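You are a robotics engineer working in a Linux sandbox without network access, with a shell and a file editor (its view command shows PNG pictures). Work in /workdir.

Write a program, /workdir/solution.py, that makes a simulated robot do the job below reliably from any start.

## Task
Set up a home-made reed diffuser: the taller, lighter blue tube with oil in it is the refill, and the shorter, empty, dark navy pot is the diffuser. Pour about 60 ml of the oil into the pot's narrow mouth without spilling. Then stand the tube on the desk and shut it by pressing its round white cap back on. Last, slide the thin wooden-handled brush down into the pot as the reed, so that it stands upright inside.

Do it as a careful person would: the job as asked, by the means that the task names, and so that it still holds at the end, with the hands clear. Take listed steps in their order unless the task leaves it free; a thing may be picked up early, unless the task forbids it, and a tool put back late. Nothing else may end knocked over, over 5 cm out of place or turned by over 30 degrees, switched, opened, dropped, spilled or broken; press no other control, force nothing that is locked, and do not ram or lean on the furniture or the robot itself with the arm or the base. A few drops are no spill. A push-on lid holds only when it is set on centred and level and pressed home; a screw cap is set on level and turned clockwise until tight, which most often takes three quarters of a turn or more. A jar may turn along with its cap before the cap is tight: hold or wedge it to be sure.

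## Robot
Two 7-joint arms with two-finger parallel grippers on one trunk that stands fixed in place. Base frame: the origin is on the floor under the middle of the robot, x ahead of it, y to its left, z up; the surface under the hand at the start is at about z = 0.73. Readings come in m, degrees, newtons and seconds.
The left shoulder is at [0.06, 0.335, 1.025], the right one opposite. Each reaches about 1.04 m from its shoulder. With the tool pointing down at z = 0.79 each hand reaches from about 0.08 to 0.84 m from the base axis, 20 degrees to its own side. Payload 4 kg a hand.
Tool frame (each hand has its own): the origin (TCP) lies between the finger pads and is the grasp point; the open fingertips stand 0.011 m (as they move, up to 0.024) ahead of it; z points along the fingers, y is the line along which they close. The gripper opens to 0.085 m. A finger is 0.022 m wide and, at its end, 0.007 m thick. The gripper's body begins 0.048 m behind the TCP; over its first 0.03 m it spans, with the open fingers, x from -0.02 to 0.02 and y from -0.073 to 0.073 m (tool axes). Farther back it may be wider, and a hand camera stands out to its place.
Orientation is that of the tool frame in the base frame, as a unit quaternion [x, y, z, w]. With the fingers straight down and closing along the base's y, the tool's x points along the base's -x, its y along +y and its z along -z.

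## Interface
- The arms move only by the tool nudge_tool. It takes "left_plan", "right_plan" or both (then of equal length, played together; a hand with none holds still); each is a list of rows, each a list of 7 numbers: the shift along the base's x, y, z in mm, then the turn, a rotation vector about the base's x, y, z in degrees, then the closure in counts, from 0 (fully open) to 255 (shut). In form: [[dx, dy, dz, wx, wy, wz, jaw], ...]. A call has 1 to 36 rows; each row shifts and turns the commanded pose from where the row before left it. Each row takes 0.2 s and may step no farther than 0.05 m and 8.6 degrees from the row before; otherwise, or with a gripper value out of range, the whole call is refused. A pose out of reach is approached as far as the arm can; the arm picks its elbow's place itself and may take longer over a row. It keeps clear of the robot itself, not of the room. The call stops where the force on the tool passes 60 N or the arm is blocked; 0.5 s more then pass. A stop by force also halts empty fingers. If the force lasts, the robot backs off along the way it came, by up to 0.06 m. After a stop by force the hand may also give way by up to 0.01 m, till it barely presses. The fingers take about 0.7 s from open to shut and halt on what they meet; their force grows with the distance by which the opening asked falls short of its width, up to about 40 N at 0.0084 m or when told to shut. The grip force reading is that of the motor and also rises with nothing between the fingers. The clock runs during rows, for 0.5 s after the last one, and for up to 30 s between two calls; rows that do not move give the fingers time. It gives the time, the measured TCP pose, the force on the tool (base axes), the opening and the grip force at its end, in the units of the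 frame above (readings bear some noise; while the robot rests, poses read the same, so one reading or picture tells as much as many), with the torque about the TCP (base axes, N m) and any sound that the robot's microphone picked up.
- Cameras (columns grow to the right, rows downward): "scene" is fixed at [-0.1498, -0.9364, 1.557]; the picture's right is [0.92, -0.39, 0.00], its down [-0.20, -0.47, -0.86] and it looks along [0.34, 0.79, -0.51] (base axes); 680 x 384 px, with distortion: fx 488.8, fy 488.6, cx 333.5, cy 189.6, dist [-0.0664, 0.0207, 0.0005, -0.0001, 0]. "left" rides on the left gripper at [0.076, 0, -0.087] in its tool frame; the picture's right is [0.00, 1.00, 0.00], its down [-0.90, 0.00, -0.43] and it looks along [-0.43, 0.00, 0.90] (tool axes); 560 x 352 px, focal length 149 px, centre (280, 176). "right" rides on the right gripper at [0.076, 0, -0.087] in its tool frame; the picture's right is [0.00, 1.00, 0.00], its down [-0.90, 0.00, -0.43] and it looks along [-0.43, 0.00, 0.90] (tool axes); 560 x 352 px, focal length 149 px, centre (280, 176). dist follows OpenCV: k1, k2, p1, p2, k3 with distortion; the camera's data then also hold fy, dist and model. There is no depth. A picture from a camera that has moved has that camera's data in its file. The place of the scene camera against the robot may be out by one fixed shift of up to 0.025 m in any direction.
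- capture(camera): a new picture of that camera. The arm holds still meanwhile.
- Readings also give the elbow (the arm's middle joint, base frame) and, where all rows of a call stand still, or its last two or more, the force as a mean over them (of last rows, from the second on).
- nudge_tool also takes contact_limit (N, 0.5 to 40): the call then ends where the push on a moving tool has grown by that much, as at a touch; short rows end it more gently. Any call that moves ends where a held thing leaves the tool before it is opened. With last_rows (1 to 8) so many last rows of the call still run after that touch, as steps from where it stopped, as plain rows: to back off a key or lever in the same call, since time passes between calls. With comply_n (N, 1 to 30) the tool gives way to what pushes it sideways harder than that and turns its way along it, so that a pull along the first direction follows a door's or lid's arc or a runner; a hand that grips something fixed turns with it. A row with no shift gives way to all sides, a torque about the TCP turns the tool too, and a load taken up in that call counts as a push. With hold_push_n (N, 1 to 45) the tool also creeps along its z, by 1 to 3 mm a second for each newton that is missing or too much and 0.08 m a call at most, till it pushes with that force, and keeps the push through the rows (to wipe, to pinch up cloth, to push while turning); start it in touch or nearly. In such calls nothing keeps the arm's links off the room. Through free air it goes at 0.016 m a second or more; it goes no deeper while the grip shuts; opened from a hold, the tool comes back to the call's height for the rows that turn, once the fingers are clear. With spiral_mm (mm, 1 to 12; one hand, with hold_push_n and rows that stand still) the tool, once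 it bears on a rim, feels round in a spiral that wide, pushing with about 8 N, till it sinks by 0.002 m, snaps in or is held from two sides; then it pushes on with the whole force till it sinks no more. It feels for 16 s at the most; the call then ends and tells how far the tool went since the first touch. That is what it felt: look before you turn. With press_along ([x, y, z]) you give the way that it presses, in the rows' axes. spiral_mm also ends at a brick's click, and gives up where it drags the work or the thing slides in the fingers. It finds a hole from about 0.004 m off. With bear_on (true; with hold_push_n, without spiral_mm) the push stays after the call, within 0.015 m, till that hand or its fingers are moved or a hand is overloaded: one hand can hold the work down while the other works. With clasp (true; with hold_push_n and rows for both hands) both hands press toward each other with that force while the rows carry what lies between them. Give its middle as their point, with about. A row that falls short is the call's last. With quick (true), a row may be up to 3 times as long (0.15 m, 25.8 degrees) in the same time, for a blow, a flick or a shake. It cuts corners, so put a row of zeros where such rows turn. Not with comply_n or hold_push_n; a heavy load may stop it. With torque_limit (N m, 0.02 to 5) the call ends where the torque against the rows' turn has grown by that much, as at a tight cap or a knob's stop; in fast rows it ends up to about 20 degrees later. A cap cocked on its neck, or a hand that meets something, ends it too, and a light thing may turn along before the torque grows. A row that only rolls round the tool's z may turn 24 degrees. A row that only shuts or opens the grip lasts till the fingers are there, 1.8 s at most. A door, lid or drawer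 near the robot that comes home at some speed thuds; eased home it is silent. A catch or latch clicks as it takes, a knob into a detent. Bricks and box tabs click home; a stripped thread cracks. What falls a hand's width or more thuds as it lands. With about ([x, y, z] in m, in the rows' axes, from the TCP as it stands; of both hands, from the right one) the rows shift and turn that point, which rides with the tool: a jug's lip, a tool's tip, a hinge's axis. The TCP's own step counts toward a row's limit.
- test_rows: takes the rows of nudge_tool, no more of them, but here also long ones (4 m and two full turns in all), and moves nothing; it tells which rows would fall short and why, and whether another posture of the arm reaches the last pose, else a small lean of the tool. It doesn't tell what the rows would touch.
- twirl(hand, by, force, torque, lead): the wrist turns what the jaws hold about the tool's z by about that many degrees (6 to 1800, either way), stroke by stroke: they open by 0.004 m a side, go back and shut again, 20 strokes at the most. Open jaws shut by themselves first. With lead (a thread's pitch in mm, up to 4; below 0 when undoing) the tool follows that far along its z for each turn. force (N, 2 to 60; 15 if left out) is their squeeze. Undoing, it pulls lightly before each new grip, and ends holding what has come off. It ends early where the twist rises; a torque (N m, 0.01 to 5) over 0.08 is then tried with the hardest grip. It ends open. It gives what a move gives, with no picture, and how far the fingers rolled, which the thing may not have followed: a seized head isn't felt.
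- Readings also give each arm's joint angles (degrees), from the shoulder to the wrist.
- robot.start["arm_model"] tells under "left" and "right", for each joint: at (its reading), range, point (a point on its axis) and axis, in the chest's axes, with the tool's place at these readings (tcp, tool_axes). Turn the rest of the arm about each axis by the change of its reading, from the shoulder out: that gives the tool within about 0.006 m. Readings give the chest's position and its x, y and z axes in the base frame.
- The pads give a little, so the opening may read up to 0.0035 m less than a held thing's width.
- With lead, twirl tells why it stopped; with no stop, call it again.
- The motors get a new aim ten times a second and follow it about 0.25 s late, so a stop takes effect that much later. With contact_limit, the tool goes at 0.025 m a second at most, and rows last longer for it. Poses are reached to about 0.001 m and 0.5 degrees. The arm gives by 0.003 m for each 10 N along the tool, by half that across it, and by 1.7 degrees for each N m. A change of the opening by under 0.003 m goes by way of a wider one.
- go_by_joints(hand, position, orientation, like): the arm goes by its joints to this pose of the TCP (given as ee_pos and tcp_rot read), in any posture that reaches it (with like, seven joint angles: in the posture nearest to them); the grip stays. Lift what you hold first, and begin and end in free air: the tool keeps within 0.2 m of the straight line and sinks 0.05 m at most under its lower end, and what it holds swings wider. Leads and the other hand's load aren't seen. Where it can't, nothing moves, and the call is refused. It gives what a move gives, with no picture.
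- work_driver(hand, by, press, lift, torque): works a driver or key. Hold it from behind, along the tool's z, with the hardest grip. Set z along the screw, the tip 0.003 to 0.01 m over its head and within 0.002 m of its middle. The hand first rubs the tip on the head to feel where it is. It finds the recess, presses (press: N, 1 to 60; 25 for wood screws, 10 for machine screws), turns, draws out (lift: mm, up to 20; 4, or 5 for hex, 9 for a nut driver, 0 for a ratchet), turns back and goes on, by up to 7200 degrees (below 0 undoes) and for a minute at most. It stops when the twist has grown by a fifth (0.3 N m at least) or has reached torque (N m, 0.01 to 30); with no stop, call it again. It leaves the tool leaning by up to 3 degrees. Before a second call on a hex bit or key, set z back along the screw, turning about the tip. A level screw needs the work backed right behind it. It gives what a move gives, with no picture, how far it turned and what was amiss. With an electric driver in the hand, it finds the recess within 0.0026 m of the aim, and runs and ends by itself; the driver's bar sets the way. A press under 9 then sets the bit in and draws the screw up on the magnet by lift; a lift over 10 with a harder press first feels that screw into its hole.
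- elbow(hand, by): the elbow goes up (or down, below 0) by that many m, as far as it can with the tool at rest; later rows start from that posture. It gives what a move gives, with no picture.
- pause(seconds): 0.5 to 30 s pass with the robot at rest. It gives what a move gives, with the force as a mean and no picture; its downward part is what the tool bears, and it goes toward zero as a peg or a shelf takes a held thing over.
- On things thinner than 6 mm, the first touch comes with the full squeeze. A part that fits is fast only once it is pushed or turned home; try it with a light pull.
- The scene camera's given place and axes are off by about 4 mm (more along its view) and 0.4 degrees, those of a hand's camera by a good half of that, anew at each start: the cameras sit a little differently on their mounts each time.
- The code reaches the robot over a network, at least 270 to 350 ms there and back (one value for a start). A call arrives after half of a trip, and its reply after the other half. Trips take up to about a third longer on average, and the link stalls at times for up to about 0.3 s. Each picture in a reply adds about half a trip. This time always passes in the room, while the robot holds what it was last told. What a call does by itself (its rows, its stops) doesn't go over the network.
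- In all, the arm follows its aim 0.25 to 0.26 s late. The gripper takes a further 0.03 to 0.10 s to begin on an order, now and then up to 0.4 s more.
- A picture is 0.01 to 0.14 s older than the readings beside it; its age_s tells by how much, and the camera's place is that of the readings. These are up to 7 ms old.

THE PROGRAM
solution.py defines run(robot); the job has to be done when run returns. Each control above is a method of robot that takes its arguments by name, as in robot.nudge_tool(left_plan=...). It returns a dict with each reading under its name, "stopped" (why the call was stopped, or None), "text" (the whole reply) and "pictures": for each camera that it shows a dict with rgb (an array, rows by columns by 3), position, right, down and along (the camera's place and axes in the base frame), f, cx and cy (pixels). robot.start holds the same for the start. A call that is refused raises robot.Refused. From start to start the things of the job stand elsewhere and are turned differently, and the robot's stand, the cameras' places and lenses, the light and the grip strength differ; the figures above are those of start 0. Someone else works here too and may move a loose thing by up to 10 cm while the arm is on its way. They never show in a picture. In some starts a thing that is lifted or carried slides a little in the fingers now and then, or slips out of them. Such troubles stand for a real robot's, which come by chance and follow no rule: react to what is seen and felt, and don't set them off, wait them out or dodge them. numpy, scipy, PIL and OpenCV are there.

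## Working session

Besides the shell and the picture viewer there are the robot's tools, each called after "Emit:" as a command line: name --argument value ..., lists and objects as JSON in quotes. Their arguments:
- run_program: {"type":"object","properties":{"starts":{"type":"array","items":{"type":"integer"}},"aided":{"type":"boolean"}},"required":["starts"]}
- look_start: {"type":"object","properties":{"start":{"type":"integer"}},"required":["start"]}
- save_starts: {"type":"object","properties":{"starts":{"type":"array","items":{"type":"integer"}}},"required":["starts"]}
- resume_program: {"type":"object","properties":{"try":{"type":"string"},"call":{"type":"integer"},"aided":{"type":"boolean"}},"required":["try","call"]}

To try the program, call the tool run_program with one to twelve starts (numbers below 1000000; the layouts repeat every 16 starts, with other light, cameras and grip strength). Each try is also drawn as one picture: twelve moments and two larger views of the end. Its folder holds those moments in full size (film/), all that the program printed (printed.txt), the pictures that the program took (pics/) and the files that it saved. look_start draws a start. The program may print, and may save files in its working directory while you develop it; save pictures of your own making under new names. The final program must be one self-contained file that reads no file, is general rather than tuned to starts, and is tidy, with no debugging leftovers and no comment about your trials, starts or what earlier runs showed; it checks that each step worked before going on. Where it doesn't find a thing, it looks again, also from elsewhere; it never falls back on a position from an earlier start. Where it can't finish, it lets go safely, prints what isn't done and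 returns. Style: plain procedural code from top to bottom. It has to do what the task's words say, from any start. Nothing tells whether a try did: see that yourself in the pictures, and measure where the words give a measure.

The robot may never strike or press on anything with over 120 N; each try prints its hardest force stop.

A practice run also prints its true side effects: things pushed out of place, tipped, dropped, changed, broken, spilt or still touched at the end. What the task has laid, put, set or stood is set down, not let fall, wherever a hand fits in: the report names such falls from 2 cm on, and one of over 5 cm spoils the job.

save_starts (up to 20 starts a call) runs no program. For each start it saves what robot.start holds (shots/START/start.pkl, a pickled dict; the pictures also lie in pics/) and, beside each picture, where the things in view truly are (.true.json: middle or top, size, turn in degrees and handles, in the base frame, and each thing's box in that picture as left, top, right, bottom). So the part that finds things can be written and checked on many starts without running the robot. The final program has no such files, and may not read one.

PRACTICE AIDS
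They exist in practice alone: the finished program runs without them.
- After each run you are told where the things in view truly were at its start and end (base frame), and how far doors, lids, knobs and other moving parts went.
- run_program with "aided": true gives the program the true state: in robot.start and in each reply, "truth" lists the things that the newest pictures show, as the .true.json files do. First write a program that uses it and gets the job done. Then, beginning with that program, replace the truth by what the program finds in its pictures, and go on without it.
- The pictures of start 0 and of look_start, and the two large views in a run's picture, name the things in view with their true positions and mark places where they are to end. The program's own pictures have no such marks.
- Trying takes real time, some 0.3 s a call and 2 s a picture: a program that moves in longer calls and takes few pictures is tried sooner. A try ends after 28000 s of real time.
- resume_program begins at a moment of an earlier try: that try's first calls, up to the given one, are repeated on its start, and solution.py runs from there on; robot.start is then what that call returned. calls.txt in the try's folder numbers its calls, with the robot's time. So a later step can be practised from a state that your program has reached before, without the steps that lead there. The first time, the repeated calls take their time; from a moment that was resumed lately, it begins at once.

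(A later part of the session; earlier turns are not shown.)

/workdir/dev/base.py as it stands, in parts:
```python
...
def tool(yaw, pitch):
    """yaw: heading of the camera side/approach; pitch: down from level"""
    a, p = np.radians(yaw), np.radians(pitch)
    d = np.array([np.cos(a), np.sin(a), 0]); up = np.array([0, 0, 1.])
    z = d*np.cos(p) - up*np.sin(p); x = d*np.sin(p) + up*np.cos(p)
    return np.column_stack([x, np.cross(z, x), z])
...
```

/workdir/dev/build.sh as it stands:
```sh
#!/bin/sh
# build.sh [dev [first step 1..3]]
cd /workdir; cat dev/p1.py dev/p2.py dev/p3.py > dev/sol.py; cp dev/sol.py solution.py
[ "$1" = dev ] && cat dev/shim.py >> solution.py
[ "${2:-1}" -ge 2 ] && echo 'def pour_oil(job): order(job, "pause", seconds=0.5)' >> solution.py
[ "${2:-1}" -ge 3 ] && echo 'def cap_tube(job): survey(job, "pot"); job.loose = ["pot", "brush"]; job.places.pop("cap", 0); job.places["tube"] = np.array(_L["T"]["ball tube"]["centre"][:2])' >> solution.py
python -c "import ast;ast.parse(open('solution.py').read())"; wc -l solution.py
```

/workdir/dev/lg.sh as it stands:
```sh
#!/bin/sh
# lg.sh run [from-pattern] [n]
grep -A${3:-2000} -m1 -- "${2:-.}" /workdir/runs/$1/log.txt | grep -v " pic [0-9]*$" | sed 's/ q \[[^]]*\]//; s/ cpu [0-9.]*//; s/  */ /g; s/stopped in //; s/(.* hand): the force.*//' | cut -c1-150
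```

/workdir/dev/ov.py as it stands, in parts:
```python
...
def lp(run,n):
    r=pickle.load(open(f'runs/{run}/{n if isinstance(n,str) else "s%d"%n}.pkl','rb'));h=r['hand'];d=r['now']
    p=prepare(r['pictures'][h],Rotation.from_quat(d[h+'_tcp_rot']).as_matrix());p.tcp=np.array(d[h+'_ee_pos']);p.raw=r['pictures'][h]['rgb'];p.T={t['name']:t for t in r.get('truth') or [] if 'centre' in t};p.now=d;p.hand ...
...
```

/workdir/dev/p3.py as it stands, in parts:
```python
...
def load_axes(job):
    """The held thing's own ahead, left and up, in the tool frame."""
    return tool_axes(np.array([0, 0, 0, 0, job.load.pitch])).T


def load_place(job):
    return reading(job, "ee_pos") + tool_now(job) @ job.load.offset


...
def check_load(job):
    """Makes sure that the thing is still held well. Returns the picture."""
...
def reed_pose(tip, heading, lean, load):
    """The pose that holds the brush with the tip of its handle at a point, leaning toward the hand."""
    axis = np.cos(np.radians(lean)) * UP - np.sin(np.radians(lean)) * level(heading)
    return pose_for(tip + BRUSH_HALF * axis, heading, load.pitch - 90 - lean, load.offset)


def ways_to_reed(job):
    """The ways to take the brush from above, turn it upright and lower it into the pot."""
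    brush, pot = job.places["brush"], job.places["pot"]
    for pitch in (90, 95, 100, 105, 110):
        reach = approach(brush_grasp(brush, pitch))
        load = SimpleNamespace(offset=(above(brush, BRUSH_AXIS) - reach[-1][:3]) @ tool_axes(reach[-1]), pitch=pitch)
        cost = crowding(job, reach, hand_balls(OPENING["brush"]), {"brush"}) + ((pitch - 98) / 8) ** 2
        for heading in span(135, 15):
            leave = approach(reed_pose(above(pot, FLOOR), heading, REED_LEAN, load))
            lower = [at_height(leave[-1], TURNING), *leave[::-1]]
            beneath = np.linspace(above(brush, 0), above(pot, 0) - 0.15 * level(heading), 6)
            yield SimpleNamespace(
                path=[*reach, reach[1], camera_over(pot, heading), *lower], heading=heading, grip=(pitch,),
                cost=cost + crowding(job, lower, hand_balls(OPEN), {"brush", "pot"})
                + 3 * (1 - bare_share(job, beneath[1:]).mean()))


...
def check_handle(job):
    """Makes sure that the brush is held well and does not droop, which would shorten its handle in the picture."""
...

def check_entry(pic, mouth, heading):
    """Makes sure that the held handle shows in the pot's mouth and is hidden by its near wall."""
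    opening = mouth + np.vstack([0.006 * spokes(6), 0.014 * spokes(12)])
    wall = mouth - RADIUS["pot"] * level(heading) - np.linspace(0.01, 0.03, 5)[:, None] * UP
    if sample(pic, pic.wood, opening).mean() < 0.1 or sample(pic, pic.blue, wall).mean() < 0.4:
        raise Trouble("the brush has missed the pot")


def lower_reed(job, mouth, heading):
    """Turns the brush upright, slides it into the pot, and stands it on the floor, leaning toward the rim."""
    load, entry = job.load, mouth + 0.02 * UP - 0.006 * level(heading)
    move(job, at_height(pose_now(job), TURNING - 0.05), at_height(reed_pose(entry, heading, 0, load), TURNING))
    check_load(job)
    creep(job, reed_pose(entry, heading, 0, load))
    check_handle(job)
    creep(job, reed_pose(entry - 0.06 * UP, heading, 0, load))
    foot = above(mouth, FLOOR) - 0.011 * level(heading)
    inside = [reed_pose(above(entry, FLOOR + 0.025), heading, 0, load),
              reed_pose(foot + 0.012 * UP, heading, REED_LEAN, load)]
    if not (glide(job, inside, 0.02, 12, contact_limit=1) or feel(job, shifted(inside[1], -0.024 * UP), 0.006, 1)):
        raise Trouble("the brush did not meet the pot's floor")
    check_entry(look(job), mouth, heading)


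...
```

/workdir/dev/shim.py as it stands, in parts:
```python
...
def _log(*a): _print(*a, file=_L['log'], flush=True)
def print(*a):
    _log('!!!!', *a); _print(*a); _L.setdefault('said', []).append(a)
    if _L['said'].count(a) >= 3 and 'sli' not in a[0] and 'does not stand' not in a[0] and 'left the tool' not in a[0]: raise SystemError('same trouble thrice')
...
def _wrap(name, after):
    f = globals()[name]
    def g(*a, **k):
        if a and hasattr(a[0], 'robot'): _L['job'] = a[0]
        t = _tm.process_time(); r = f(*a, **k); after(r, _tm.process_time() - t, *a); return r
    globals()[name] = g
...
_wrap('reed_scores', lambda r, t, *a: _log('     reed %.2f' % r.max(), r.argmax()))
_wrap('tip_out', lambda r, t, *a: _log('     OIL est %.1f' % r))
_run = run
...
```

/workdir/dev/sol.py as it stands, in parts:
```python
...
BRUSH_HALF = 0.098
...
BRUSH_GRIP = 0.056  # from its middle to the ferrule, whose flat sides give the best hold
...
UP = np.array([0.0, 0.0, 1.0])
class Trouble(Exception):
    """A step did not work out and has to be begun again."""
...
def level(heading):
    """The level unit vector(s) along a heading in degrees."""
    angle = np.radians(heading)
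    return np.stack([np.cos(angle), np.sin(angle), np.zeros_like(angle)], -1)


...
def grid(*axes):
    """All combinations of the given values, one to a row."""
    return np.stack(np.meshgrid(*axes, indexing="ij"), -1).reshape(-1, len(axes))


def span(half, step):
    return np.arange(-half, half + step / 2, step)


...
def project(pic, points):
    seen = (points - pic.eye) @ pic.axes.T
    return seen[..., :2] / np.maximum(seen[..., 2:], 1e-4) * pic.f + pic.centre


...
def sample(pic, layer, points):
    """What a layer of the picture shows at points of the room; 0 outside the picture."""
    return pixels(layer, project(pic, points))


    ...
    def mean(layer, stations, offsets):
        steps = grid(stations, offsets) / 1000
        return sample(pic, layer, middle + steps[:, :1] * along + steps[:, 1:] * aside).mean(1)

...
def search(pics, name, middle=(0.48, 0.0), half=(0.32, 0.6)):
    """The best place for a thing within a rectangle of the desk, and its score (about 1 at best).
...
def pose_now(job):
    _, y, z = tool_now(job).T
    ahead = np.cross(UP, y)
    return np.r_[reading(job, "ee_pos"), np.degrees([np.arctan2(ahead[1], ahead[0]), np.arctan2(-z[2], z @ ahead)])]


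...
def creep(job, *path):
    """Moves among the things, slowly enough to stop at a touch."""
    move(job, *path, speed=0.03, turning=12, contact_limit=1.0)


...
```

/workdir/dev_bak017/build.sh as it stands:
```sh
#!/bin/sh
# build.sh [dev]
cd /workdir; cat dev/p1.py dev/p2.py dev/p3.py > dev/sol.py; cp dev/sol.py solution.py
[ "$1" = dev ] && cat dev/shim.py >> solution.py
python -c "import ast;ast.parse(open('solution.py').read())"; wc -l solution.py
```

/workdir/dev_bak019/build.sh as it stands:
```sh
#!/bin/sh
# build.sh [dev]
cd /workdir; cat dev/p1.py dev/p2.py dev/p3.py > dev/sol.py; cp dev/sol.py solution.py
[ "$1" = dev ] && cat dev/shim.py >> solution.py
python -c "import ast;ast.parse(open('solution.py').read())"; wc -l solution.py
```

```bash
cd /workdir && mkdir -p dev_bak041 && cp dev/p?.py dev/shim.py dev_bak041/ && cat dev/ed.py && cat > dev/e33.py <<'E'
import sys; sys.path.insert(0,'dev')
def rep(f,a,b):
    s=open(f).read(); assert s.count(a)==1,(a,s.count(a)); open(f,'w').write(s.replace(a,b))
f='dev/p3.py'
rep(f,'''def check_entry(pic, mouth, heading):''','''def measure_droop(job):
    """Notes how far the upright brush has turned in the fingers, by where its tip shows against the pot behind it."""
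    load, pic = job.load, check_load(job)
    droops = np.arange(0, 20, 0.5)
    angles, sides = grid(np.radians(droops), span(0.008, 0.002)).T
    length = BRUSH_HALF + BRUSH_GRIP
    tips = np.c_[BRUSH_GRIP - length * np.cos(angles), sides, -length * np.sin(angles)]
    blue = sample(pic, pic.blue, load_place(job) + tips @ (pic.tool @ load_axes(job)).T)
    droop = droops[blue.reshape(len(droops), -1).min(1) > 0.5].max(initial=0)
    if droop > 11:
        raise Trouble("the brush droops in the fingers")
    load.offset = load.offset - BRUSH_GRIP * np.radians(droop) * load_axes(job)[:, 2]
    load.pitch += droop


def check_entry(pic, mouth, heading):''')
rep(f,'sample(pic, pic.blue, wall).mean() < 0.4','sample(pic, pic.warmth, wall).mean() > -0.02')
rep(f,'''    creep(job, reed_pose(entry, heading, 0, load))
    check_handle(job)
    creep(job, reed_pose(entry - 0.06 * UP, heading, 0, load))
''','''    creep(job, reed_pose(entry - 0.018 * level(heading), heading, 0, load))
    measure_droop(job)
    creep(job, *(reed_pose(entry - depth * UP, heading, 0, load) for depth in (0, 0.06)))
''')
rep(f,'((pitch - 98) / 8) ** 2','((pitch - 101) / 5) ** 2')
E
python dev/e33.py && dev/build.sh dev && cat > dev/t40.py <<'E'
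import sys,glob,re; sys.path.insert(0,'dev')
from ov import *
import sol
for d in sorted(sum((glob.glob(f'runs/{r}_start*') for r in sys.argv[1:]),[])):
    for l in open(d+'/log.txt'):
        m=re.search(r'top pot \[(.*?)\]',l)
        if m: mouth=np.array(m[1].split(),float)/1000
        m=re.match(r'\s+pic (\d+)',l)
        if m: n=int(m[1])
        m=re.search(r'load brush \[(.*?)\] pitch (\S+) slid (\S+) tilt (\S+) at.*tilt (\d+)',l)
        if m and float(m[4])<-80:
            pic=lp(d[5:],n)
            if not .98<pic.tcp[2]<1.04: continue
            job=SimpleNamespace(now=pic.now,hand=pic.hand,load=SimpleNamespace(offset=np.array(m[1].split(),float)/1000,pitch=float(m[2])))
            g=sol.measure_droop.__globals__; g['check_load']=lambda j:pic
            ax=pic.tool@load_axes(job);mid=load_place(job);a=level(pose_now(job)[3])
            D=np.radians(np.arange(-20,30,.1));L=.154
            v=project(pic,mid+np.c_[.056-L*np.cos(D),0*D,-L*np.sin(D)]@ax.T)[:,1]
            eq=lambda P:np.degrees(D[np.abs(v-project(pic,P)[1]).argmin()])
            try: measure_droop(job)
            except Trouble as t: print(t)
            print(d,n,'pitch',m[2],'true',m[5],'measured %.1f'%(job.load.pitch-float(m[2])),'far rim %.1f; with -18: far %.1f near %.1f'%(eq(mouth+.025*a),eq(mouth+.043*a),eq(mouth-.007*a)))
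E
python dev/t40.py 041
```

```text
def rep(s,a,b):
    assert s.count(a)==1,(s.count(a),a); return s.replace(a,b)
def between(s,a,b,new):
    i=s.index(a);j=s.index(b,i);return s[:i]+new+s[j:]
1330 solution.py
runs/041_start71 50 pitch 100.0 true 8 measured 7.0 far rim 8.0; with -18: far 13.7 near -2.9
runs/041_start71 51 pitch 100.0 true 8 measured 7.0 far rim 7.8; with -18: far 13.5 near -3.0
runs/041_start71 66 pitch 100.0 true 1 measured 0.0 far rim 7.7; with -18: far 13.4 near -3.2
runs/041_start73 39 pitch 100.0 true 1 measured 0.0 far rim 8.0; with -18: far 13.7 near -2.9
runs/041_start74 39 pitch 94.9 true 1 measured 0.0 far rim 7.9; with -18: far 13.5 near -2.8
runs/041_start76 61 pitch 100.0 true 10 measured 5.5 far rim 7.3; with -18: far 13.0 near -3.5
runs/041_start76 62 pitch 100.0 true 10 measured 5.5 far rim 7.2; with -18: far 12.9 near -3.6
runs/041_start76 88 pitch 95.0 true 6 measured 6.5 far rim 7.6; with -18: far 13.2 near -3.2
runs/041_start80 45 pitch 100.0 true 1 measured 0.0 far rim 7.8; with -18: far 13.5 near -3.0
runs/041_start84 65 pitch 95.0 true 6 measured 5.0 far rim 7.6; with -18: far 13.2 near -3.2
runs/041_start85 50 pitch 100.1 true 1 measured 0.0 far rim 7.9; with -18: far 13.6 near -3.0
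runs/041_start86 38 pitch 99.6 true 1 measured 0.0 far rim 8.2; with -18: far 13.9 near -2.6
runs/041_start87 39 pitch 95.1 true 0 measured 0.0 far rim 7.9; with -18: far 13.6 near -2.9
runs/041_start87 66 pitch 100.0 true 1 measured 0.0 far rim 7.3; with -18: far 13.0 near -3.5
runs/041_start88 49 pitch 99.9 true 1 measured 0.0 far rim 8.1; with -18: far 13.8 near -2.8
```

```bash
cd /workdir && sed -i 's/entry - 0.018 \* level(heading)/entry - 0.022 * level(heading)/' dev/p3.py && dev/lg.sh 041_start71 "droops" 22; echo; dev/lg.sh 041_start87 "missed the pot" 75 | grep -v "go_by\|reed"; echo; grep -B14 -m1 "missed the brush" runs/041_start88/log.txt | sed 's/ q \[[^]]*\]//; s/  */ /g' | cut -c1-150; grep "search brush" runs/041_start88/log.txt | tail -5
```

```text
!!!! While bringing the brush to the pot: the brush droops in the fingers.
 ferrule 0.5 sup 1.55
 load brush [-56.4 -0.4 31.6] pitch 100.0 slid 1.0 tilt -89.9 at [480.6 86.2 959.3] TRUE [0.479, 0.096, 0.96] tilt 8
 c158 t371 nudge r [ 486.8 65.6 1091.9 104.8 9.9] w18.2 F [0.5, -0.2, 0.2] 
 c159 t376 nudge r [ 476.9 -240.1 1091.6 84.4 99.9] w18.2 F [0.1, -0.8, -0.6] 
 c160 t385 nudge r [ 476.9 -239.6 929.9 84.4 99.9] w18.2 F [0.4, -0.8, -0.2] 
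 c161 t389 nudge r [ 476.9 -240.3 867.9 84.4 100. ] w13.2 F [-0.5, -0.7, 0.7] thud STOP row 16 (right hand): the held thing left the tool; the command
 ferrule 16.5 sup 0.16
 NOFIT brush [-56.4 -0.4 31.6] pitch 100.0 slid 1.0 tilt 0.0 at [ 470.4 -301. 846.6] TRUE [0.472, -0.302, 0.734] tilt 89
!!!! While getting clear: the brush did not get down to the desk.
 c163 t391 nudge r [ 476.9 -240.3 867.7 84.3 100.2] w39.9 F [-0.15, -0.21, -0.13] 
 c164 t394 nudge r [ 478.2 -230. 921.6 84.4 100. ] w39.5 F [0.6, 0.1, -0.1] 
 c165 t396 nudge r [ 477.6 -230.1 1100.3 84.4 100. ] w39.6 F [-0.4, 0.0, 0.0] 
 c166 t398 nudge r [ 477.6 -230.1 1100. 84.3 100.1] w84.6 F [0.04, 0.14, 0.04] 
 c167 t404 go_by r [ 359.5 -169.9 1099.8 0.2 90. ] w84.6 F [0.0, 0.0, 0.2] 
 c169 t409 go_by l [ 359.7 169.6 1100. -0.1 90. ] w85.2 F [-1.2, -0.4, 0.0] 
 c171 t412 go_by l [ 540.3 300.4 1099.8 0.1 90. ] w85.2 F [0.2, 0.2, -0.2] 
 c173 t415 go_by r [ 540.4 -300. 1100.1 -0.1 90.1] w84.6 F [0.2, 0.4, -0.6] 

!!!! While bringing the brush to the pot: the brush has missed the pot.
 ferrule 1.0 sup 1.58
 load brush [-57.7 0.5 25.8] pitch 95.1 slid 0.5 tilt -93.4 at [467.6 92.6 837.2] TRUE [0.469, 0.093, 0.834] tilt 4
 c126 t305 nudge r [ 444.9 100.4 1091.1 -15.1 1.9] w17.7 F [0.3, -0.1, -0.1] 
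 c127 t314 nudge r [ 451.3 -159.4 1090.2 88.9 95. ] w17.7 F [1.4, -0.7, -0.2] 
 c128 t322 nudge r [ 451.1 -158.8 929.9 88.9 95. ] w17.7 F [0.1, -0.2, -0.7] 
 c129 t331 nudge r [ 452.6 -159.5 767.6 88.9 95. ] w17.7 F [0.7, -0.3, -0.2] 
 c130 t334 nudge r [ 451.8 -158.9 755.4 88.9 95. ] w17.7 F [1.0, -0.2, 0.5] STOP row 12 
 ferrule -1.0 sup 1.58
 load brush [-58.7 0.5 25.9] pitch 95.1 slid 1.5 tilt -0.1 at [ 451.2 -219.7 734.7] TRUE [0.451, -0.222, 0.734] tilt 90
 c132 t336 nudge r [ 451.8 -159. 755.5 88.9 95. ] w39.3 F [0.05, 0.02, -0.01] 
 c133 t338 nudge r [ 451.9 -154.5 810. 88.9 95. ] w39.3 F [0.6, 0.2, -0.1] 
 c134 t342 nudge r [ 451.5 -153.8 1100.4 88.9 95. ] w39.3 F [-0.9, -0.8, 0.2] 
 c135 t344 nudge r [ 451.5 -153.8 1100.1 88.9 95. ] w85.0 F [0.04, -0.05, 0.12] 
 search pot [484. 89.5] [] 0.89 TRUE [0.481, 0.093, 0.785] tilt 0
 search brush [ 452. -224.5] [88.9] 1.11 TRUE [0.451, -0.223, 0.734] tilt 89
!!!! While standing the brush in the pot: the brush does not stand in the pot.
 c144 t363 nudge r [ 539.8 -299.8 1099.7 -0.2 90.2] w85.0 F [0.5, 0.1, 0.4] 
 c145 t365 nudge r [ 539.8 -299.8 1099.7 -0.2 90.2] w85.0 F [0.16, -0.07, 0.09] 
 search pot [484. 88.] [] 0.88 TRUE [0.481, 0.093, 0.785] tilt 0
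 search brush [ 451. -231.5] [89.6] 1.12 TRUE [0.451, -0.223, 0.734] tilt 89
 WAY 2.38 (room 0.88) right [-14.6 31.2 -71.3 75.4 32.5 97.1 37.9] {'heading': -15.0, 'grip': [95]}
 WAY 2.53 (room 1.25) right [ -8.1 33. -69.7 72.9 36.5 102.1 34.6] {'heading': -15.0, 'grip': [100]}
 test_rows every row is in reach
 c157 t389 nudge r [ 451.1 -169.1 1099.6 89.6 95.1] w38.6 F [-0.06, 0.22, -0.1] 
 c158 t392 nudge r [ 451.5 -169.2 925.1 89.6 95.2] w38.6 F [-0.3, -1.0, -0.4] 
 search brush [ 452. -218.5] [88.5] 1.15 TRUE [0.451, -0.223, 0.734] tilt 89
 c160 t399 nudge r [ 453.2 -154.9 811.3 88.6 94.8] w38.6 F [0.7, -0.1, 0.2] 
 search brush [ 451.5 -217. ] [88.5] 1.05 TRUE [0.451, -0.223, 0.734] tilt 89
 c162 t402 nudge r [ 454. -159.6 767.3 88.6 94.8] w38.6 F [0.7, -0.4, -0.7] 
 c163 t406 nudge r [ 453. -160. 753.6 88.6 94.8] w38.6 F [0.2, 0.0, 0.1] STOP row 13 
 c164 t407 nudge r [ 452.8 -159. 755.8 88.6 94.8] w38.6 F [-0.2, 0.1, 0.2] 
 c165 t409 nudge r [ 452.8 -159.1 755.8 88.6 94.8] w12.8 F [-0.19, -0.38, -0.14] 
 c166 t410 nudge r [ 452.8 -159.1 755.8 88.6 94.8] w9.6 F [-0.08, -0.17, 0.12] 
 c167 t412 nudge r [ 452.8 -159.1 755.8 88.6 94.8] w4.1 F [-0.13, 0.15, -0.01] 
!!!! While bringing the brush to the pot: the fingers missed the brush.
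 c168 t414 nudge r [ 452.8 -159.1 755.8 88.6 94.8] w38.6 F [-0.03, -0.04, -0.07] 
 c169 t416 nudge r [ 452.8 -154.5 811.3 88.6 94.6] w38.6 F [-0.3, 0.2, -0.2] 
 c170 t419 nudge r [ 453.1 -155.6 1098.9 88.6 94.6] w38.6 F [-0.2, -0.5, -0.2] 
 c171 t421 nudge r [ 453. -155.4 1099. 88.6 94.8] w85.5 F [-0.09, -0.1, -0.03] 
 search pot [484.5 88. ] [] 0.89 TRUE [0.481, 0.093, 0.785] tilt 0
 search brush [ 426.5 -300. ] [88.5] 1.10 TRUE [0.425, -0.3, 0.734] tilt 89

 test_rows every row is in reach
 c103 t271 nudge r [ 399.3 -149.5 1100. 89.8 100.1] w38.7 F [0.08, -0.03, -0.11] 
 c104 t274 nudge r [ 398.8 -150.1 924.7 89.8 100.1] w38.7 F [0.4, 0.4, 1.0] 
 pic 34
 search brush [ 397.5 -219.5] [90.] 1.09 TRUE [0.4, -0.222, 0.734] tilt 89
 c106 t281 nudge r [ 397.9 -149.4 810. 89.8 100.1] w38.7 F [0.2, -0.6, -0.9] 
 pic 35
 search brush [ 398.5 -218. ] [89.2] 1.04 TRUE [0.4, -0.222, 0.734] tilt 89
 c108 t284 nudge r [ 399.1 -158.7 767.9 89.8 100.1] w38.7 F [-0.2, -0.6, -0.3] 
 c109 t288 nudge r [ 399.7 -158.5 754.1 89.8 100.1] w38.7 F [0.4, 0.3, -0.2] STOP stopped in row 13 (right hand): the force on the tool changed by as 
 c110 t290 nudge r [ 398.5 -158.9 755.9 89.8 100.1] w38.7 F [-0.1, -0.8, 0.9] 
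 c111 t291 nudge r [ 398.6 -158.8 755.9 89.8 100.1] w12.8 F [-0.09, -0.2, 0.08] 
 c112 t293 nudge r [ 398.6 -158.8 755.9 89.8 100.1] w8.9 F [0.08, -0.06, 0.06] 
 c113 t295 nudge r [ 398.6 -158.8 755.9 89.8 100.1] w2.8 F [-0.07, -0.04, 0.01] 
!!!! While bringing the brush to the pot: the fingers missed the brush.
     search brush [ 339.5 -217.5] [90.] 1.10 TRUE [0.34, -0.219, 0.734] tilt 89
     search brush [ 340. -216.] [90.8] 1.09 TRUE [0.34, -0.219, 0.734] tilt 89
     search brush [ 338.  -215.5] [90.4] 1.12 TRUE [0.34, -0.219, 0.734] tilt 89
     search brush [ 337.5 -215. ] [90.4] 1.05 TRUE [0.34, -0.219, 0.734] tilt 89
     search brush [ 323. -161.] [243.] 0.44 TRUE [0.414, -0.009, 0.833] tilt 9
```

```bash
cd /workdir && python - <<'E'
s=open('dev/shim.py').read()
s=s.replace("_wrap('tip_out',","_wrap('measure_droop', lambda r, t, j: _log('     DROOP', j.load.pitch - j.load.first[1]))\n_wrap('tip_out',")
open('dev/shim.py','w').write(s)
E
dev/build.sh dev
```

```text
1331 solution.py
```

Emit:
run_program --starts '[71,76,84,87,63,69,70,51,43,45]' --aided true

```text
start 71: the program ran to its end; ended at 554 s after 227 calls; force stops 0; side effects: none; picture: runs/042_start71/film.png
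truly, at the start (base frame, m): ball tube middle [0.447, -0.066, 0.797], turned -112.0 degrees; brush pot middle [0.481, 0.093, 0.785], turned -67.0 degrees; dusting brush middle [0.45, -0.222, 0.734], turned -180.0 degrees; brush pot top [0.481, 0.093, 0.736], turned -67.0 degrees; ball tube cap middle [0.4, -0.15, 0.741], turned 180.0 degrees; sponge middle [0.595, 0.13, 0.746]; table tennis ball middle [0.635, -0.18, 0.754], turned 179.0 degrees; table tennis ball middle [0.62, -0.115, 0.754], turned -15.0 degrees; mug middle [0.62, 0.3, 0.777], turned -140.0 degrees; table tennis ball middle [0.648, -0.07, 0.754], turned -112.0 degrees; usb stick middle [0.636, -0.325, 0.734], turned -110.0 degrees; ball tray middle [0.66, -0.13, 0.746], turned 180.0 degrees; cracked ball middle [0.696, -0.197, 0.751], turned -83.0 degrees; table tennis ball middle [0.69, -0.125, 0.754], turned 82.0 degrees
truly, at the end (base frame, m): ball tube middle [0.376, -0.008, 0.797], turned -97.0 degrees; brush pot middle [0.481, 0.093, 0.785], turned -67.0 degrees; dusting brush middle [0.485, 0.074, 0.833], turned -164.0 degrees; brush pot top [0.481, 0.093, 0.736], turned -67.0 degrees; mug middle [0.62, 0.3, 0.777], turned -140.0 degrees; table tennis ball middle [0.635, -0.18, 0.754], turned 179.0 degrees; usb stick middle [0.636, -0.325, 0.734], turned -110.0 degrees; cracked ball middle [0.696, -0.197, 0.751], turned -83.0 degrees; sponge middle [0.595, 0.13, 0.746]; table tennis ball middle [0.62, -0.115, 0.754], turned -15.0 degrees; ball tube cap middle [0.376, -0.008, 0.868], turned -179.0 degrees; table tennis ball middle [0.69, -0.125, 0.754], turned 82.0 degrees; ball tray middle [0.66, -0.13, 0.746], turned 180.0 degrees; table tennis ball middle [0.648, -0.07, 0.754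], turned -112.0 degrees; table tennis ball middle [0.7, -0.065, 0.754], turned 151.0 degrees
While pouring the oil and standing the tube on the desk: the tube has slipped in the fingers.
While pouring the oil and standing the tube on the desk: the tube has slipped in the fingers.
While pouring the oil and standing the tube on the desk: a move was stopped in row 8 (left hand): the force on the tool changed by as much as was asked; the commanded pose now lies on the row's line, as far along as the tool got.

start 76: the program ran to its end; ended at 535 s after 223 calls; force stops 0; side effects: ball tube tipped; picture: runs/042_start76/film.png
truly, at the start (base frame, m): ball tube middle [0.495, -0.145, 0.797], turned -85.0 degrees; brush pot middle [0.364, -0.116, 0.785], turned -39.0 degrees; dusting brush middle [0.4, -0.272, 0.734], turned -180.0 degrees; brush pot top [0.364, -0.116, 0.736], turned -39.0 degrees; plastic tub middle [0.817, -0.038, 0.956], turned -180.0 degrees; table tennis ball middle [0.598, -0.12, 0.754], turned -112.0 degrees; sponge middle [0.545, 0.08, 0.746]; table tennis ball middle [0.65, -0.115, 0.754], turned 151.0 degrees; table tennis ball middle [0.57, -0.165, 0.754], turned -15.0 degrees; wooden riser middle [0.817, -0.038, 0.809], turned -180.0 degrees; table tennis ball middle [0.64, -0.175, 0.754], turned 82.0 degrees; ball tray middle [0.61, -0.18, 0.746], turned -180.0 degrees; table tennis ball middle [0.585, -0.23, 0.754], turned 179.0 degrees; cracked ball middle [0.646, -0.247, 0.751], turned -83.0 degrees; mug middle [0.57, 0.25, 0.777], turned -140.0 degrees; ball tube cap middle [0.35, -0.2, 0.741], turned 180.0 degrees
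truly, at the end (base frame, m): ball tube middle [0.455, -0.011, 0.756], turned -155.0 degrees; brush pot middle [0.364, -0.116, 0.785], turned -39.0 degrees; dusting brush middle [0.373, -0.099, 0.832], turned 155.0 degrees; brush pot top [0.364, -0.116, 0.736], turned -39.0 degrees; mug middle [0.57, 0.25, 0.777], turned -140.0 degrees; table tennis ball middle [0.585, -0.23, 0.754], turned 179.0 degrees; cracked ball middle [0.646, -0.247, 0.751], turned -83.0 degrees; table tennis ball middle [0.57, -0.165, 0.754], turned -15.0 degrees; usb stick middle [0.586, -0.375, 0.734], turned -110.0 degrees; table tennis ball middle [0.64, -0.175, 0.754], turned 82.0 degrees; ball tray middle [0.61, -0.18, 0.746], turned -180.0 degrees; table tennis ball middle [0.598, -0.12, 0.754], turned -112.0 degrees; table tennis ball middle [0.65, -0.115, 0.754], turned 151.0 degrees; sponge middle [0.546, 0.084, 0.746]; ball tube cap middle [0.426, 0.053, 0.758], turned -158.0 degrees
While getting clear: a move was stopped in row 16 (right hand): the held thing left the tool; the commanded pose is now the measured one.
While bringing the brush to the pot: neither hand has a clear way.
While standing the brush in the pot: the brush does not stand in the pot.

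start 84: the program ran to its end; ended at 387 s after 150 calls; force stops 0; side effects: none; picture: runs/042_start84/film.png
truly, at the start (base frame, m): ball tube middle [0.454, -0.153, 0.797], turned 92.0 degrees; brush pot middle [0.322, 0.301, 0.785], turned 2.0 degrees; dusting brush middle [0.4, -0.272, 0.734], turned -180.0 degrees; brush pot top [0.322, 0.301, 0.736], turned 2.0 degrees; sponge middle [0.545, 0.08, 0.746]; mug middle [0.57, 0.25, 0.777], turned -140.0 degrees; ball tube cap middle [0.35, -0.2, 0.741], turned 180.0 degrees; table tennis ball middle [0.57, -0.165, 0.754], turned -15.0 degrees; table tennis ball middle [0.585, -0.23, 0.754], turned 179.0 degrees; table tennis ball middle [0.598, -0.12, 0.754], turned -112.0 degrees; plastic tub middle [0.817, -0.038, 0.956], turned 180.0 degrees; table tennis ball middle [0.64, -0.175, 0.754], turned 82.0 degrees; ball tray middle [0.61, -0.18, 0.746], turned 180.0 degrees
truly, at the end (base frame, m): ball tube middle [0.474, -0.069, 0.797], turned 96.0 degrees; brush pot middle [0.322, 0.301, 0.785], turned 2.0 degrees; dusting brush middle [0.321, 0.286, 0.828], turned -180.0 degrees; brush pot top [0.322, 0.301, 0.736], turned 2.0 degrees; ball tube cap middle [0.474, -0.069, 0.868], turned 180.0 degrees; mug middle [0.57, 0.25, 0.777], turned -140.0 degrees; table tennis ball middle [0.585, -0.23, 0.754], turned 179.0 degrees; cracked ball middle [0.646, -0.247, 0.751], turned -83.0 degrees; table tennis ball middle [0.57, -0.165, 0.754], turned -15.0 degrees; usb stick middle [0.586, -0.375, 0.734], turned -110.0 degrees; table tennis ball middle [0.64, -0.175, 0.754], turned 82.0 degrees; ball tray middle [0.61, -0.18, 0.746], turned 180.0 degrees; table tennis ball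 middle [0.598, -0.12, 0.754], turned -112.0 degrees; table tennis ball middle [0.65, -0.115, 0.754], turned 151.0 degrees; sponge middle [0.545, 0.08, 0.746]

start 87: the program ran to its end; ended at 331 s after 136 calls; force stops 0; side effects: none; picture: runs/042_start87/film.png
truly, at the start (base frame, m): ball tube middle [0.447, -0.066, 0.797], turned -112.0 degrees; brush pot middle [0.481, 0.093, 0.785], turned -67.0 degrees; dusting brush middle [0.45, -0.222, 0.734], turned -180.0 degrees; brush pot top [0.481, 0.093, 0.736], turned -67.0 degrees; sponge middle [0.595, 0.13, 0.746]; ball tube cap middle [0.4, -0.15, 0.741], turned 180.0 degrees; mug middle [0.62, 0.3, 0.777], turned -140.0 degrees
truly, at the end (base frame, m): ball tube middle [0.392, -0.008, 0.797], turned -112.0 degrees; brush pot middle [0.481, 0.093, 0.785], turned -67.0 degrees; dusting brush middle [0.492, 0.077, 0.833], turned -150.0 degrees; brush pot top [0.481, 0.093, 0.736], turned -67.0 degrees; mug middle [0.62, 0.3, 0.777], turned -140.0 degrees; usb stick middle [0.636, -0.325, 0.734], turned -110.0 degrees; table tennis ball middle [0.635, -0.18, 0.754], turned 179.0 degrees; cracked ball middle [0.696, -0.197, 0.751], turned -83.0 degrees; sponge middle [0.595, 0.13, 0.746]; ball tube cap middle [0.392, -0.008, 0.868], turned 179.0 degrees; table tennis ball middle [0.62, -0.115, 0.754], turned -15.0 degrees; table tennis ball middle [0.69, -0.125, 0.754], turned 82.0 degrees; ball tray middle [0.66, -0.13, 0.746], turned 180.0 degrees; table tennis ball middle [0.648, -0.07, 0.754], turned -112.0 degrees; table tennis ball middle [0.7, -0.065, 0.754], turned 151.0 degrees

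start 63: the program ran to its end; ended at 621 s after 257 calls; force stops 0; side effects: none; picture: runs/042_start63/film.png
truly, at the start (base frame, m): ball tube middle [0.489, -0.079, 0.797], turned -66.0 degrees; brush pot middle [0.45, 0.331, 0.785], turned -115.0 degrees; dusting brush middle [0.4, -0.222, 0.734], turned -180.0 degrees; brush pot top [0.45, 0.331, 0.736], turned -115.0 degrees; ball tube cap middle [0.35, -0.15, 0.741], turned 180.0 degrees; table tennis ball middle [0.57, -0.115, 0.754], turned -15.0 degrees; table tennis ball middle [0.585, -0.18, 0.754], turned 179.0 degrees; table tennis ball middle [0.598, -0.07, 0.754], turned -112.0 degrees; ball tray middle [0.61, -0.13, 0.746], turned 180.0 degrees; table tennis ball middle [0.64, -0.125, 0.754], turned 82.0 degrees; cracked ball middle [0.646, -0.197, 0.751], turned -83.0 degrees; mug middle [0.57, 0.3, 0.777], turned -140.0 degrees; sponge middle [0.545, 0.13, 0.746]; usb stick middle [0.586, -0.325, 0.734], turned -110.0 degrees; table tennis ball middle [0.65, -0.065, 0.754], turned 151.0 degrees
truly, at the end (base frame, m): ball tube middle [0.474, -0.006, 0.797], turned -67.0 degrees; brush pot middle [0.45, 0.331, 0.785], turned -115.0 degrees; dusting brush middle [0.444, 0.312, 0.834], turned 165.0 degrees; brush pot top [0.45, 0.331, 0.736], turned -115.0 degrees; mug middle [0.57, 0.3, 0.777], turned -140.0 degrees; table tennis ball middle [0.585, -0.18, 0.754], turned 179.0 degrees; usb stick middle [0.586, -0.325, 0.734], turned -110.0 degrees; cracked ball middle [0.646, -0.197, 0.751], turned -83.0 degrees; ball tube cap middle [0.474, -0.006, 0.868], turned 180.0 degrees; sponge middle [0.545, 0.13, 0.746]; table tennis ball middle [0.57, -0.115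, 0.754], turned -15.0 degrees; table tennis ball middle [0.64, -0.125, 0.754], turned 82.0 degrees; ball tray middle [0.61, -0.13, 0.746], turned 180.0 degrees; table tennis ball middle [0.598, -0.07, 0.754], turned -112.0 degrees; plastic tub middle [0.817, 0.012, 0.956], turned 180.0 degrees; table tennis ball middle [0.65, -0.065, 0.754], turned 151.0 degrees
truly, parts that move: top pedestal drawer slides from 0 (shut) to 455 (open) mm: 0 at the start, 0 to 0 on the way, 0 at the end
While bringing the brush to the pot: a move was stopped in row 5 (left hand): the held thing left the tool; the commanded pose is now the measured one.
While standing the brush in the pot: the brush does not stand in the pot.
While bringing the brush to the pot: a move was stopped in row 7 (left hand): the held thing left the tool; the commanded pose is now the measured one.
While standing the brush in the pot: the brush does not stand in the pot.
While bringing the brush to the pot: a move was stopped in row 7 (left hand): the held thing left the tool; the commanded pose is now the measured one.
While standing the brush in the pot: the brush does not stand in the pot.

start 69: the program ran to its end; ended at 447 s after 173 calls; force stops 0; side effects: none; picture: runs/042_start69/film.png
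truly, at the start (base frame, m): ball tube middle [0.417, -0.045, 0.797], turned -155.0 degrees; brush pot middle [0.52, 0.017, 0.785], turned 85.0 degrees; dusting brush middle [0.4, -0.222, 0.734], turned -180.0 degrees; brush pot top [0.52, 0.017, 0.736], turned 85.0 degrees; ball tube cap middle [0.35, -0.15, 0.741], turned 180.0 degrees
truly, at the end (base frame, m): ball tube middle [0.391, 0.022, 0.797], turned -158.0 degrees; brush pot middle [0.52, 0.017, 0.785], turned 85.0 degrees; dusting brush middle [0.522, 0.002, 0.828], turned -175.0 degrees; brush pot top [0.52, 0.017, 0.736], turned 85.0 degrees; mug middle [0.57, 0.3, 0.777], turned -140.0 degrees; table tennis ball middle [0.585, -0.18, 0.754], turned 179.0 degrees; usb stick middle [0.586, -0.325, 0.734], turned -110.0 degrees; cracked ball middle [0.646, -0.197, 0.751], turned -83.0 degrees; ball tube cap middle [0.391, 0.022, 0.869], turned 180.0 degrees; sponge middle [0.545, 0.13, 0.746]; table tennis ball middle [0.57, -0.115, 0.754], turned -15.0 degrees; table tennis ball middle [0.64, -0.125, 0.754], turned 82.0 degrees; ball tray middle [0.61, -0.13, 0.746], turned 180.0 degrees; table tennis ball middle [0.598, -0.07, 0.754], turned -112.0 degrees; plastic tub middle [0.817, 0.012, 0.956], turned 180.0 degrees; table tennis ball middle [0.65, -0.065, 0.754], turned 151.0 degrees
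While pouring the oil and standing the tube on the desk: the tube has slipped in the fingers.

start 70: the program ran to its end; ended at 426 s after 169 calls; force stops 0; side effects: none; picture: runs/042_start70/film.png
truly, at the start (base frame, m): ball tube middle [0.376, -0.015, 0.797], turned 63.0 degrees; brush pot middle [0.279, 0.028, 0.785], turned 151.0 degrees; dusting brush middle [0.4, -0.222, 0.734], turned -180.0 degrees; brush pot top [0.279, 0.028, 0.736], turned 151.0 degrees; usb stick middle [0.586, -0.325, 0.734], turned -110.0 degrees; table tennis ball middle [0.585, -0.18, 0.754], turned 179.0 degrees; ball tube cap middle [0.35, -0.15, 0.741], turned 180.0 degrees; table tennis ball middle [0.57, -0.115, 0.754], turned -15.0 degrees; cracked ball middle [0.646, -0.197, 0.751], turned -83.0 degrees; ball tray middle [0.61, -0.13, 0.746], turned 180.0 degrees; table tennis ball middle [0.64, -0.125, 0.754], turned 82.0 degrees; table tennis ball middle [0.598, -0.07, 0.754], turned -112.0 degrees; table tennis ball middle [0.65, -0.065, 0.754], turned 151.0 degrees
truly, at the end (base frame, m): ball tube middle [0.42, 0.031, 0.797], turned 84.0 degrees; brush pot middle [0.279, 0.028, 0.785], turned 151.0 degrees; dusting brush middle [0.287, 0.015, 0.828], turned -153.0 degrees; brush pot top [0.279, 0.028, 0.736], turned 151.0 degrees; mug middle [0.57, 0.3, 0.777], turned -140.0 degrees; table tennis ball middle [0.585, -0.18, 0.754], turned 179.0 degrees; usb stick middle [0.586, -0.325, 0.734], turned -110.0 degrees; ball tube cap middle [0.42, 0.031, 0.869], turned 180.0 degrees; cracked ball middle [0.646, -0.197, 0.751], turned -83.0 degrees; table tennis ball middle [0.57, -0.115, 0.754], turned -15.0 degrees; sponge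 middle [0.545, 0.13, 0.746]; table tennis ball middle [0.64, -0.125, 0.754], turned 82.0 degrees; ball tray middle [0.61, -0.13, 0.746], turned 180.0 degrees; table tennis ball middle [0.598, -0.07, 0.754], turned -112.0 degrees; plastic tub middle [0.817, 0.012, 0.956], turned 180.0 degrees; table tennis ball middle [0.65, -0.065, 0.754], turned 151.0 degrees
While pouring the oil and standing the tube on the desk: a move was stopped in row 6 (right hand): the force on the tool changed by as much as was asked; the commanded pose now lies on the row's line, as far along as the tool got.

start 51: the program ran to its end; ended at 464 s after 174 calls; force stops 0; side effects: none; picture: runs/042_start51/film.png
truly, at the start (base frame, m): ball tube middle [0.485, -0.064, 0.797], turned -47.0 degrees; brush pot middle [0.393, 0.196, 0.785], turned 116.0 degrees; dusting brush middle [0.4, -0.222, 0.734], turned -180.0 degrees; brush pot top [0.393, 0.196, 0.736], turned 116.0 degrees; ball tube cap middle [0.35, -0.15, 0.741], turned 180.0 degrees
truly, at the end (base frame, m): ball tube middle [0.482, 0.001, 0.797], turned -57.0 degrees; brush pot middle [0.393, 0.196, 0.785], turned 116.0 degrees; dusting brush middle [0.39, 0.177, 0.833], turned 153.0 degrees; brush pot top [0.393, 0.196, 0.736], turned 116.0 degrees; mug middle [0.57, 0.3, 0.777], turned -140.0 degrees; table tennis ball middle [0.585, -0.18, 0.754], turned 179.0 degrees; usb stick middle [0.586, -0.325, 0.734], turned -110.0 degrees; cracked ball middle [0.646, -0.197, 0.751], turned -83.0 degrees; ball tube cap middle [0.482, 0.001, 0.868], turned 180.0 degrees; sponge middle [0.545, 0.13, 0.746]; table tennis ball middle [0.57, -0.115, 0.754], turned -15.0 degrees; table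 tennis ball middle [0.64, -0.125, 0.754], turned 82.0 degrees; ball tray middle [0.61, -0.13, 0.746], turned 180.0 degrees; table tennis ball middle [0.598, -0.07, 0.754], turned -112.0 degrees; plastic tub middle [0.817, 0.012, 0.956], turned 180.0 degrees; table tennis ball middle [0.65, -0.065, 0.754], turned 151.0 degrees
While pouring the oil and standing the tube on the desk: the tube has slipped in the fingers.

start 43: the program ran to its end; ended at 402 s after 161 calls; force stops 0; side effects: none; picture: runs/042_start43/film.png
truly, at the start (base frame, m): ball tube middle [0.505, -0.055, 0.797], turned -123.0 degrees; brush pot middle [0.396, -0.064, 0.785], turned 132.0 degrees; dusting brush middle [0.45, -0.272, 0.734], turned -180.0 degrees; brush pot top [0.396, -0.064, 0.736], turned 132.0 degrees; sponge middle [0.595, 0.08, 0.746]; mug middle [0.62, 0.25, 0.777], turned -140.0 degrees; ball tube cap middle [0.4, -0.2, 0.741], turned 180.0 degrees
truly, at the end (base frame, m): ball tube middle [0.524, -0.051, 0.797], turned -127.0 degrees; brush pot middle [0.396, -0.064, 0.785], turned 132.0 degrees; dusting brush middle [0.398, -0.083, 0.834], turned -165.0 degrees; brush pot top [0.396, -0.064, 0.736], turned 132.0 degrees; ball tube cap middle [0.524, -0.051, 0.869], turned -179.0 degrees; mug middle [0.62, 0.25, 0.777], turned -140.0 degrees; table tennis ball middle [0.635, -0.23, 0.754], turned 179.0 degrees; table tennis ball middle [0.62, -0.165, 0.754], turned -15.0 degrees; usb stick middle [0.636, -0.375, 0.734], turned -110.0 degrees; cracked ball middle [0.696, -0.247, 0.751], turned -83.0 degrees; table tennis ball middle [0.69, -0.175, 0.754], turned 82.0 degrees; ball tray middle [0.66, -0.18, 0.746], turned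 180.0 degrees; table tennis ball middle [0.648, -0.12, 0.754], turned -112.0 degrees; sponge middle [0.595, 0.08, 0.746]; table tennis ball middle [0.7, -0.115, 0.754], turned 151.0 degrees; plastic tub middle [0.867, -0.038, 0.956], turned 180.0 degrees

start 45: the program ran to its end; ended at 603 s after 250 calls; force stops 0; side effects: ball tube tipped; picture: runs/042_start45/film.png
truly, at the start (base frame, m): ball tube middle [0.394, 0.042, 0.797], turned -61.0 degrees; brush pot middle [0.41, 0.336, 0.785], turned -92.0 degrees; dusting brush middle [0.4, -0.172, 0.734], turned -180.0 degrees; brush pot top [0.41, 0.336, 0.736], turned -92.0 degrees; mug middle [0.57, 0.35, 0.777], turned -140.0 degrees; table tennis ball middle [0.57, -0.065, 0.754], turned -15.0 degrees; sponge middle [0.545, 0.18, 0.746]; ball tube cap middle [0.35, -0.1, 0.741], turned 180.0 degrees; table tennis ball middle [0.585, -0.13, 0.754], turned 179.0 degrees; table tennis ball middle [0.598, -0.02, 0.754], turned -112.0 degrees; table tennis ball middle [0.64, -0.075, 0.754], turned 82.0 degrees; ball tray middle [0.61, -0.08, 0.746], turned 180.0 degrees; plastic tub middle [0.817, 0.062, 0.956], turned 180.0 degrees; table tennis ball middle [0.65, -0.015, 0.754], turned 151.0 degrees; cracked ball middle [0.646, -0.147, 0.751], turned -83.0 degrees
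truly, at the end (base frame, m): ball tube middle [0.354, 0.159, 0.756], turned 7.0 degrees; brush pot middle [0.41, 0.336, 0.785], turned -92.0 degrees; dusting brush middle [0.402, 0.318, 0.833], turned -29.0 degrees; brush pot top [0.41, 0.336, 0.736], turned -92.0 degrees; mug middle [0.57, 0.35, 0.777], turned -140.0 degrees; usb stick middle [0.586, -0.275, 0.734], turned -110.0 degrees; sponge middle [0.545, 0.18, 0.746]; table tennis ball middle [0.585, -0.13, 0.754], turned 179.0 degrees; cracked ball middle [0.646, -0.147, 0.751], turned -83.0 degrees; plastic tub middle [0.817, 0.062, 0.956], turned 180.0 degrees; ball tube cap middle [0.342, 0.23, 0.758], turned -170.0 degrees; table tennis ball middle [0.57, -0.065, 0.754], turned -15.0 degrees; table tennis ball middle [0.64, -0.075, 0.754], turned 82.0 degrees; ball tray middle [0.61, -0.08, 0.746], turned 180.0 degrees; gamepad plug middle [0.673, -0.511, 0.742], turned 13.0 degrees; wooden riser middle [0.817, 0.062, 0.809], turned 180.0 degrees
While bringing the brush to the pot: the brush is not in the fingers.
While standing the brush in the pot: the brush does not stand in the pot.
While bringing the brush to the pot: a move was stopped in row 5 (right hand): the held thing left the tool; the commanded pose is now the measured one.
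While standing the brush in the pot: the brush does not stand in the pot.
While bringing the brush to the pot: a move was stopped in row 5 (right hand): the held thing left the tool; the commanded pose is now the measured one.
While standing the brush in the pot: the brush does not stand in the pot.
```

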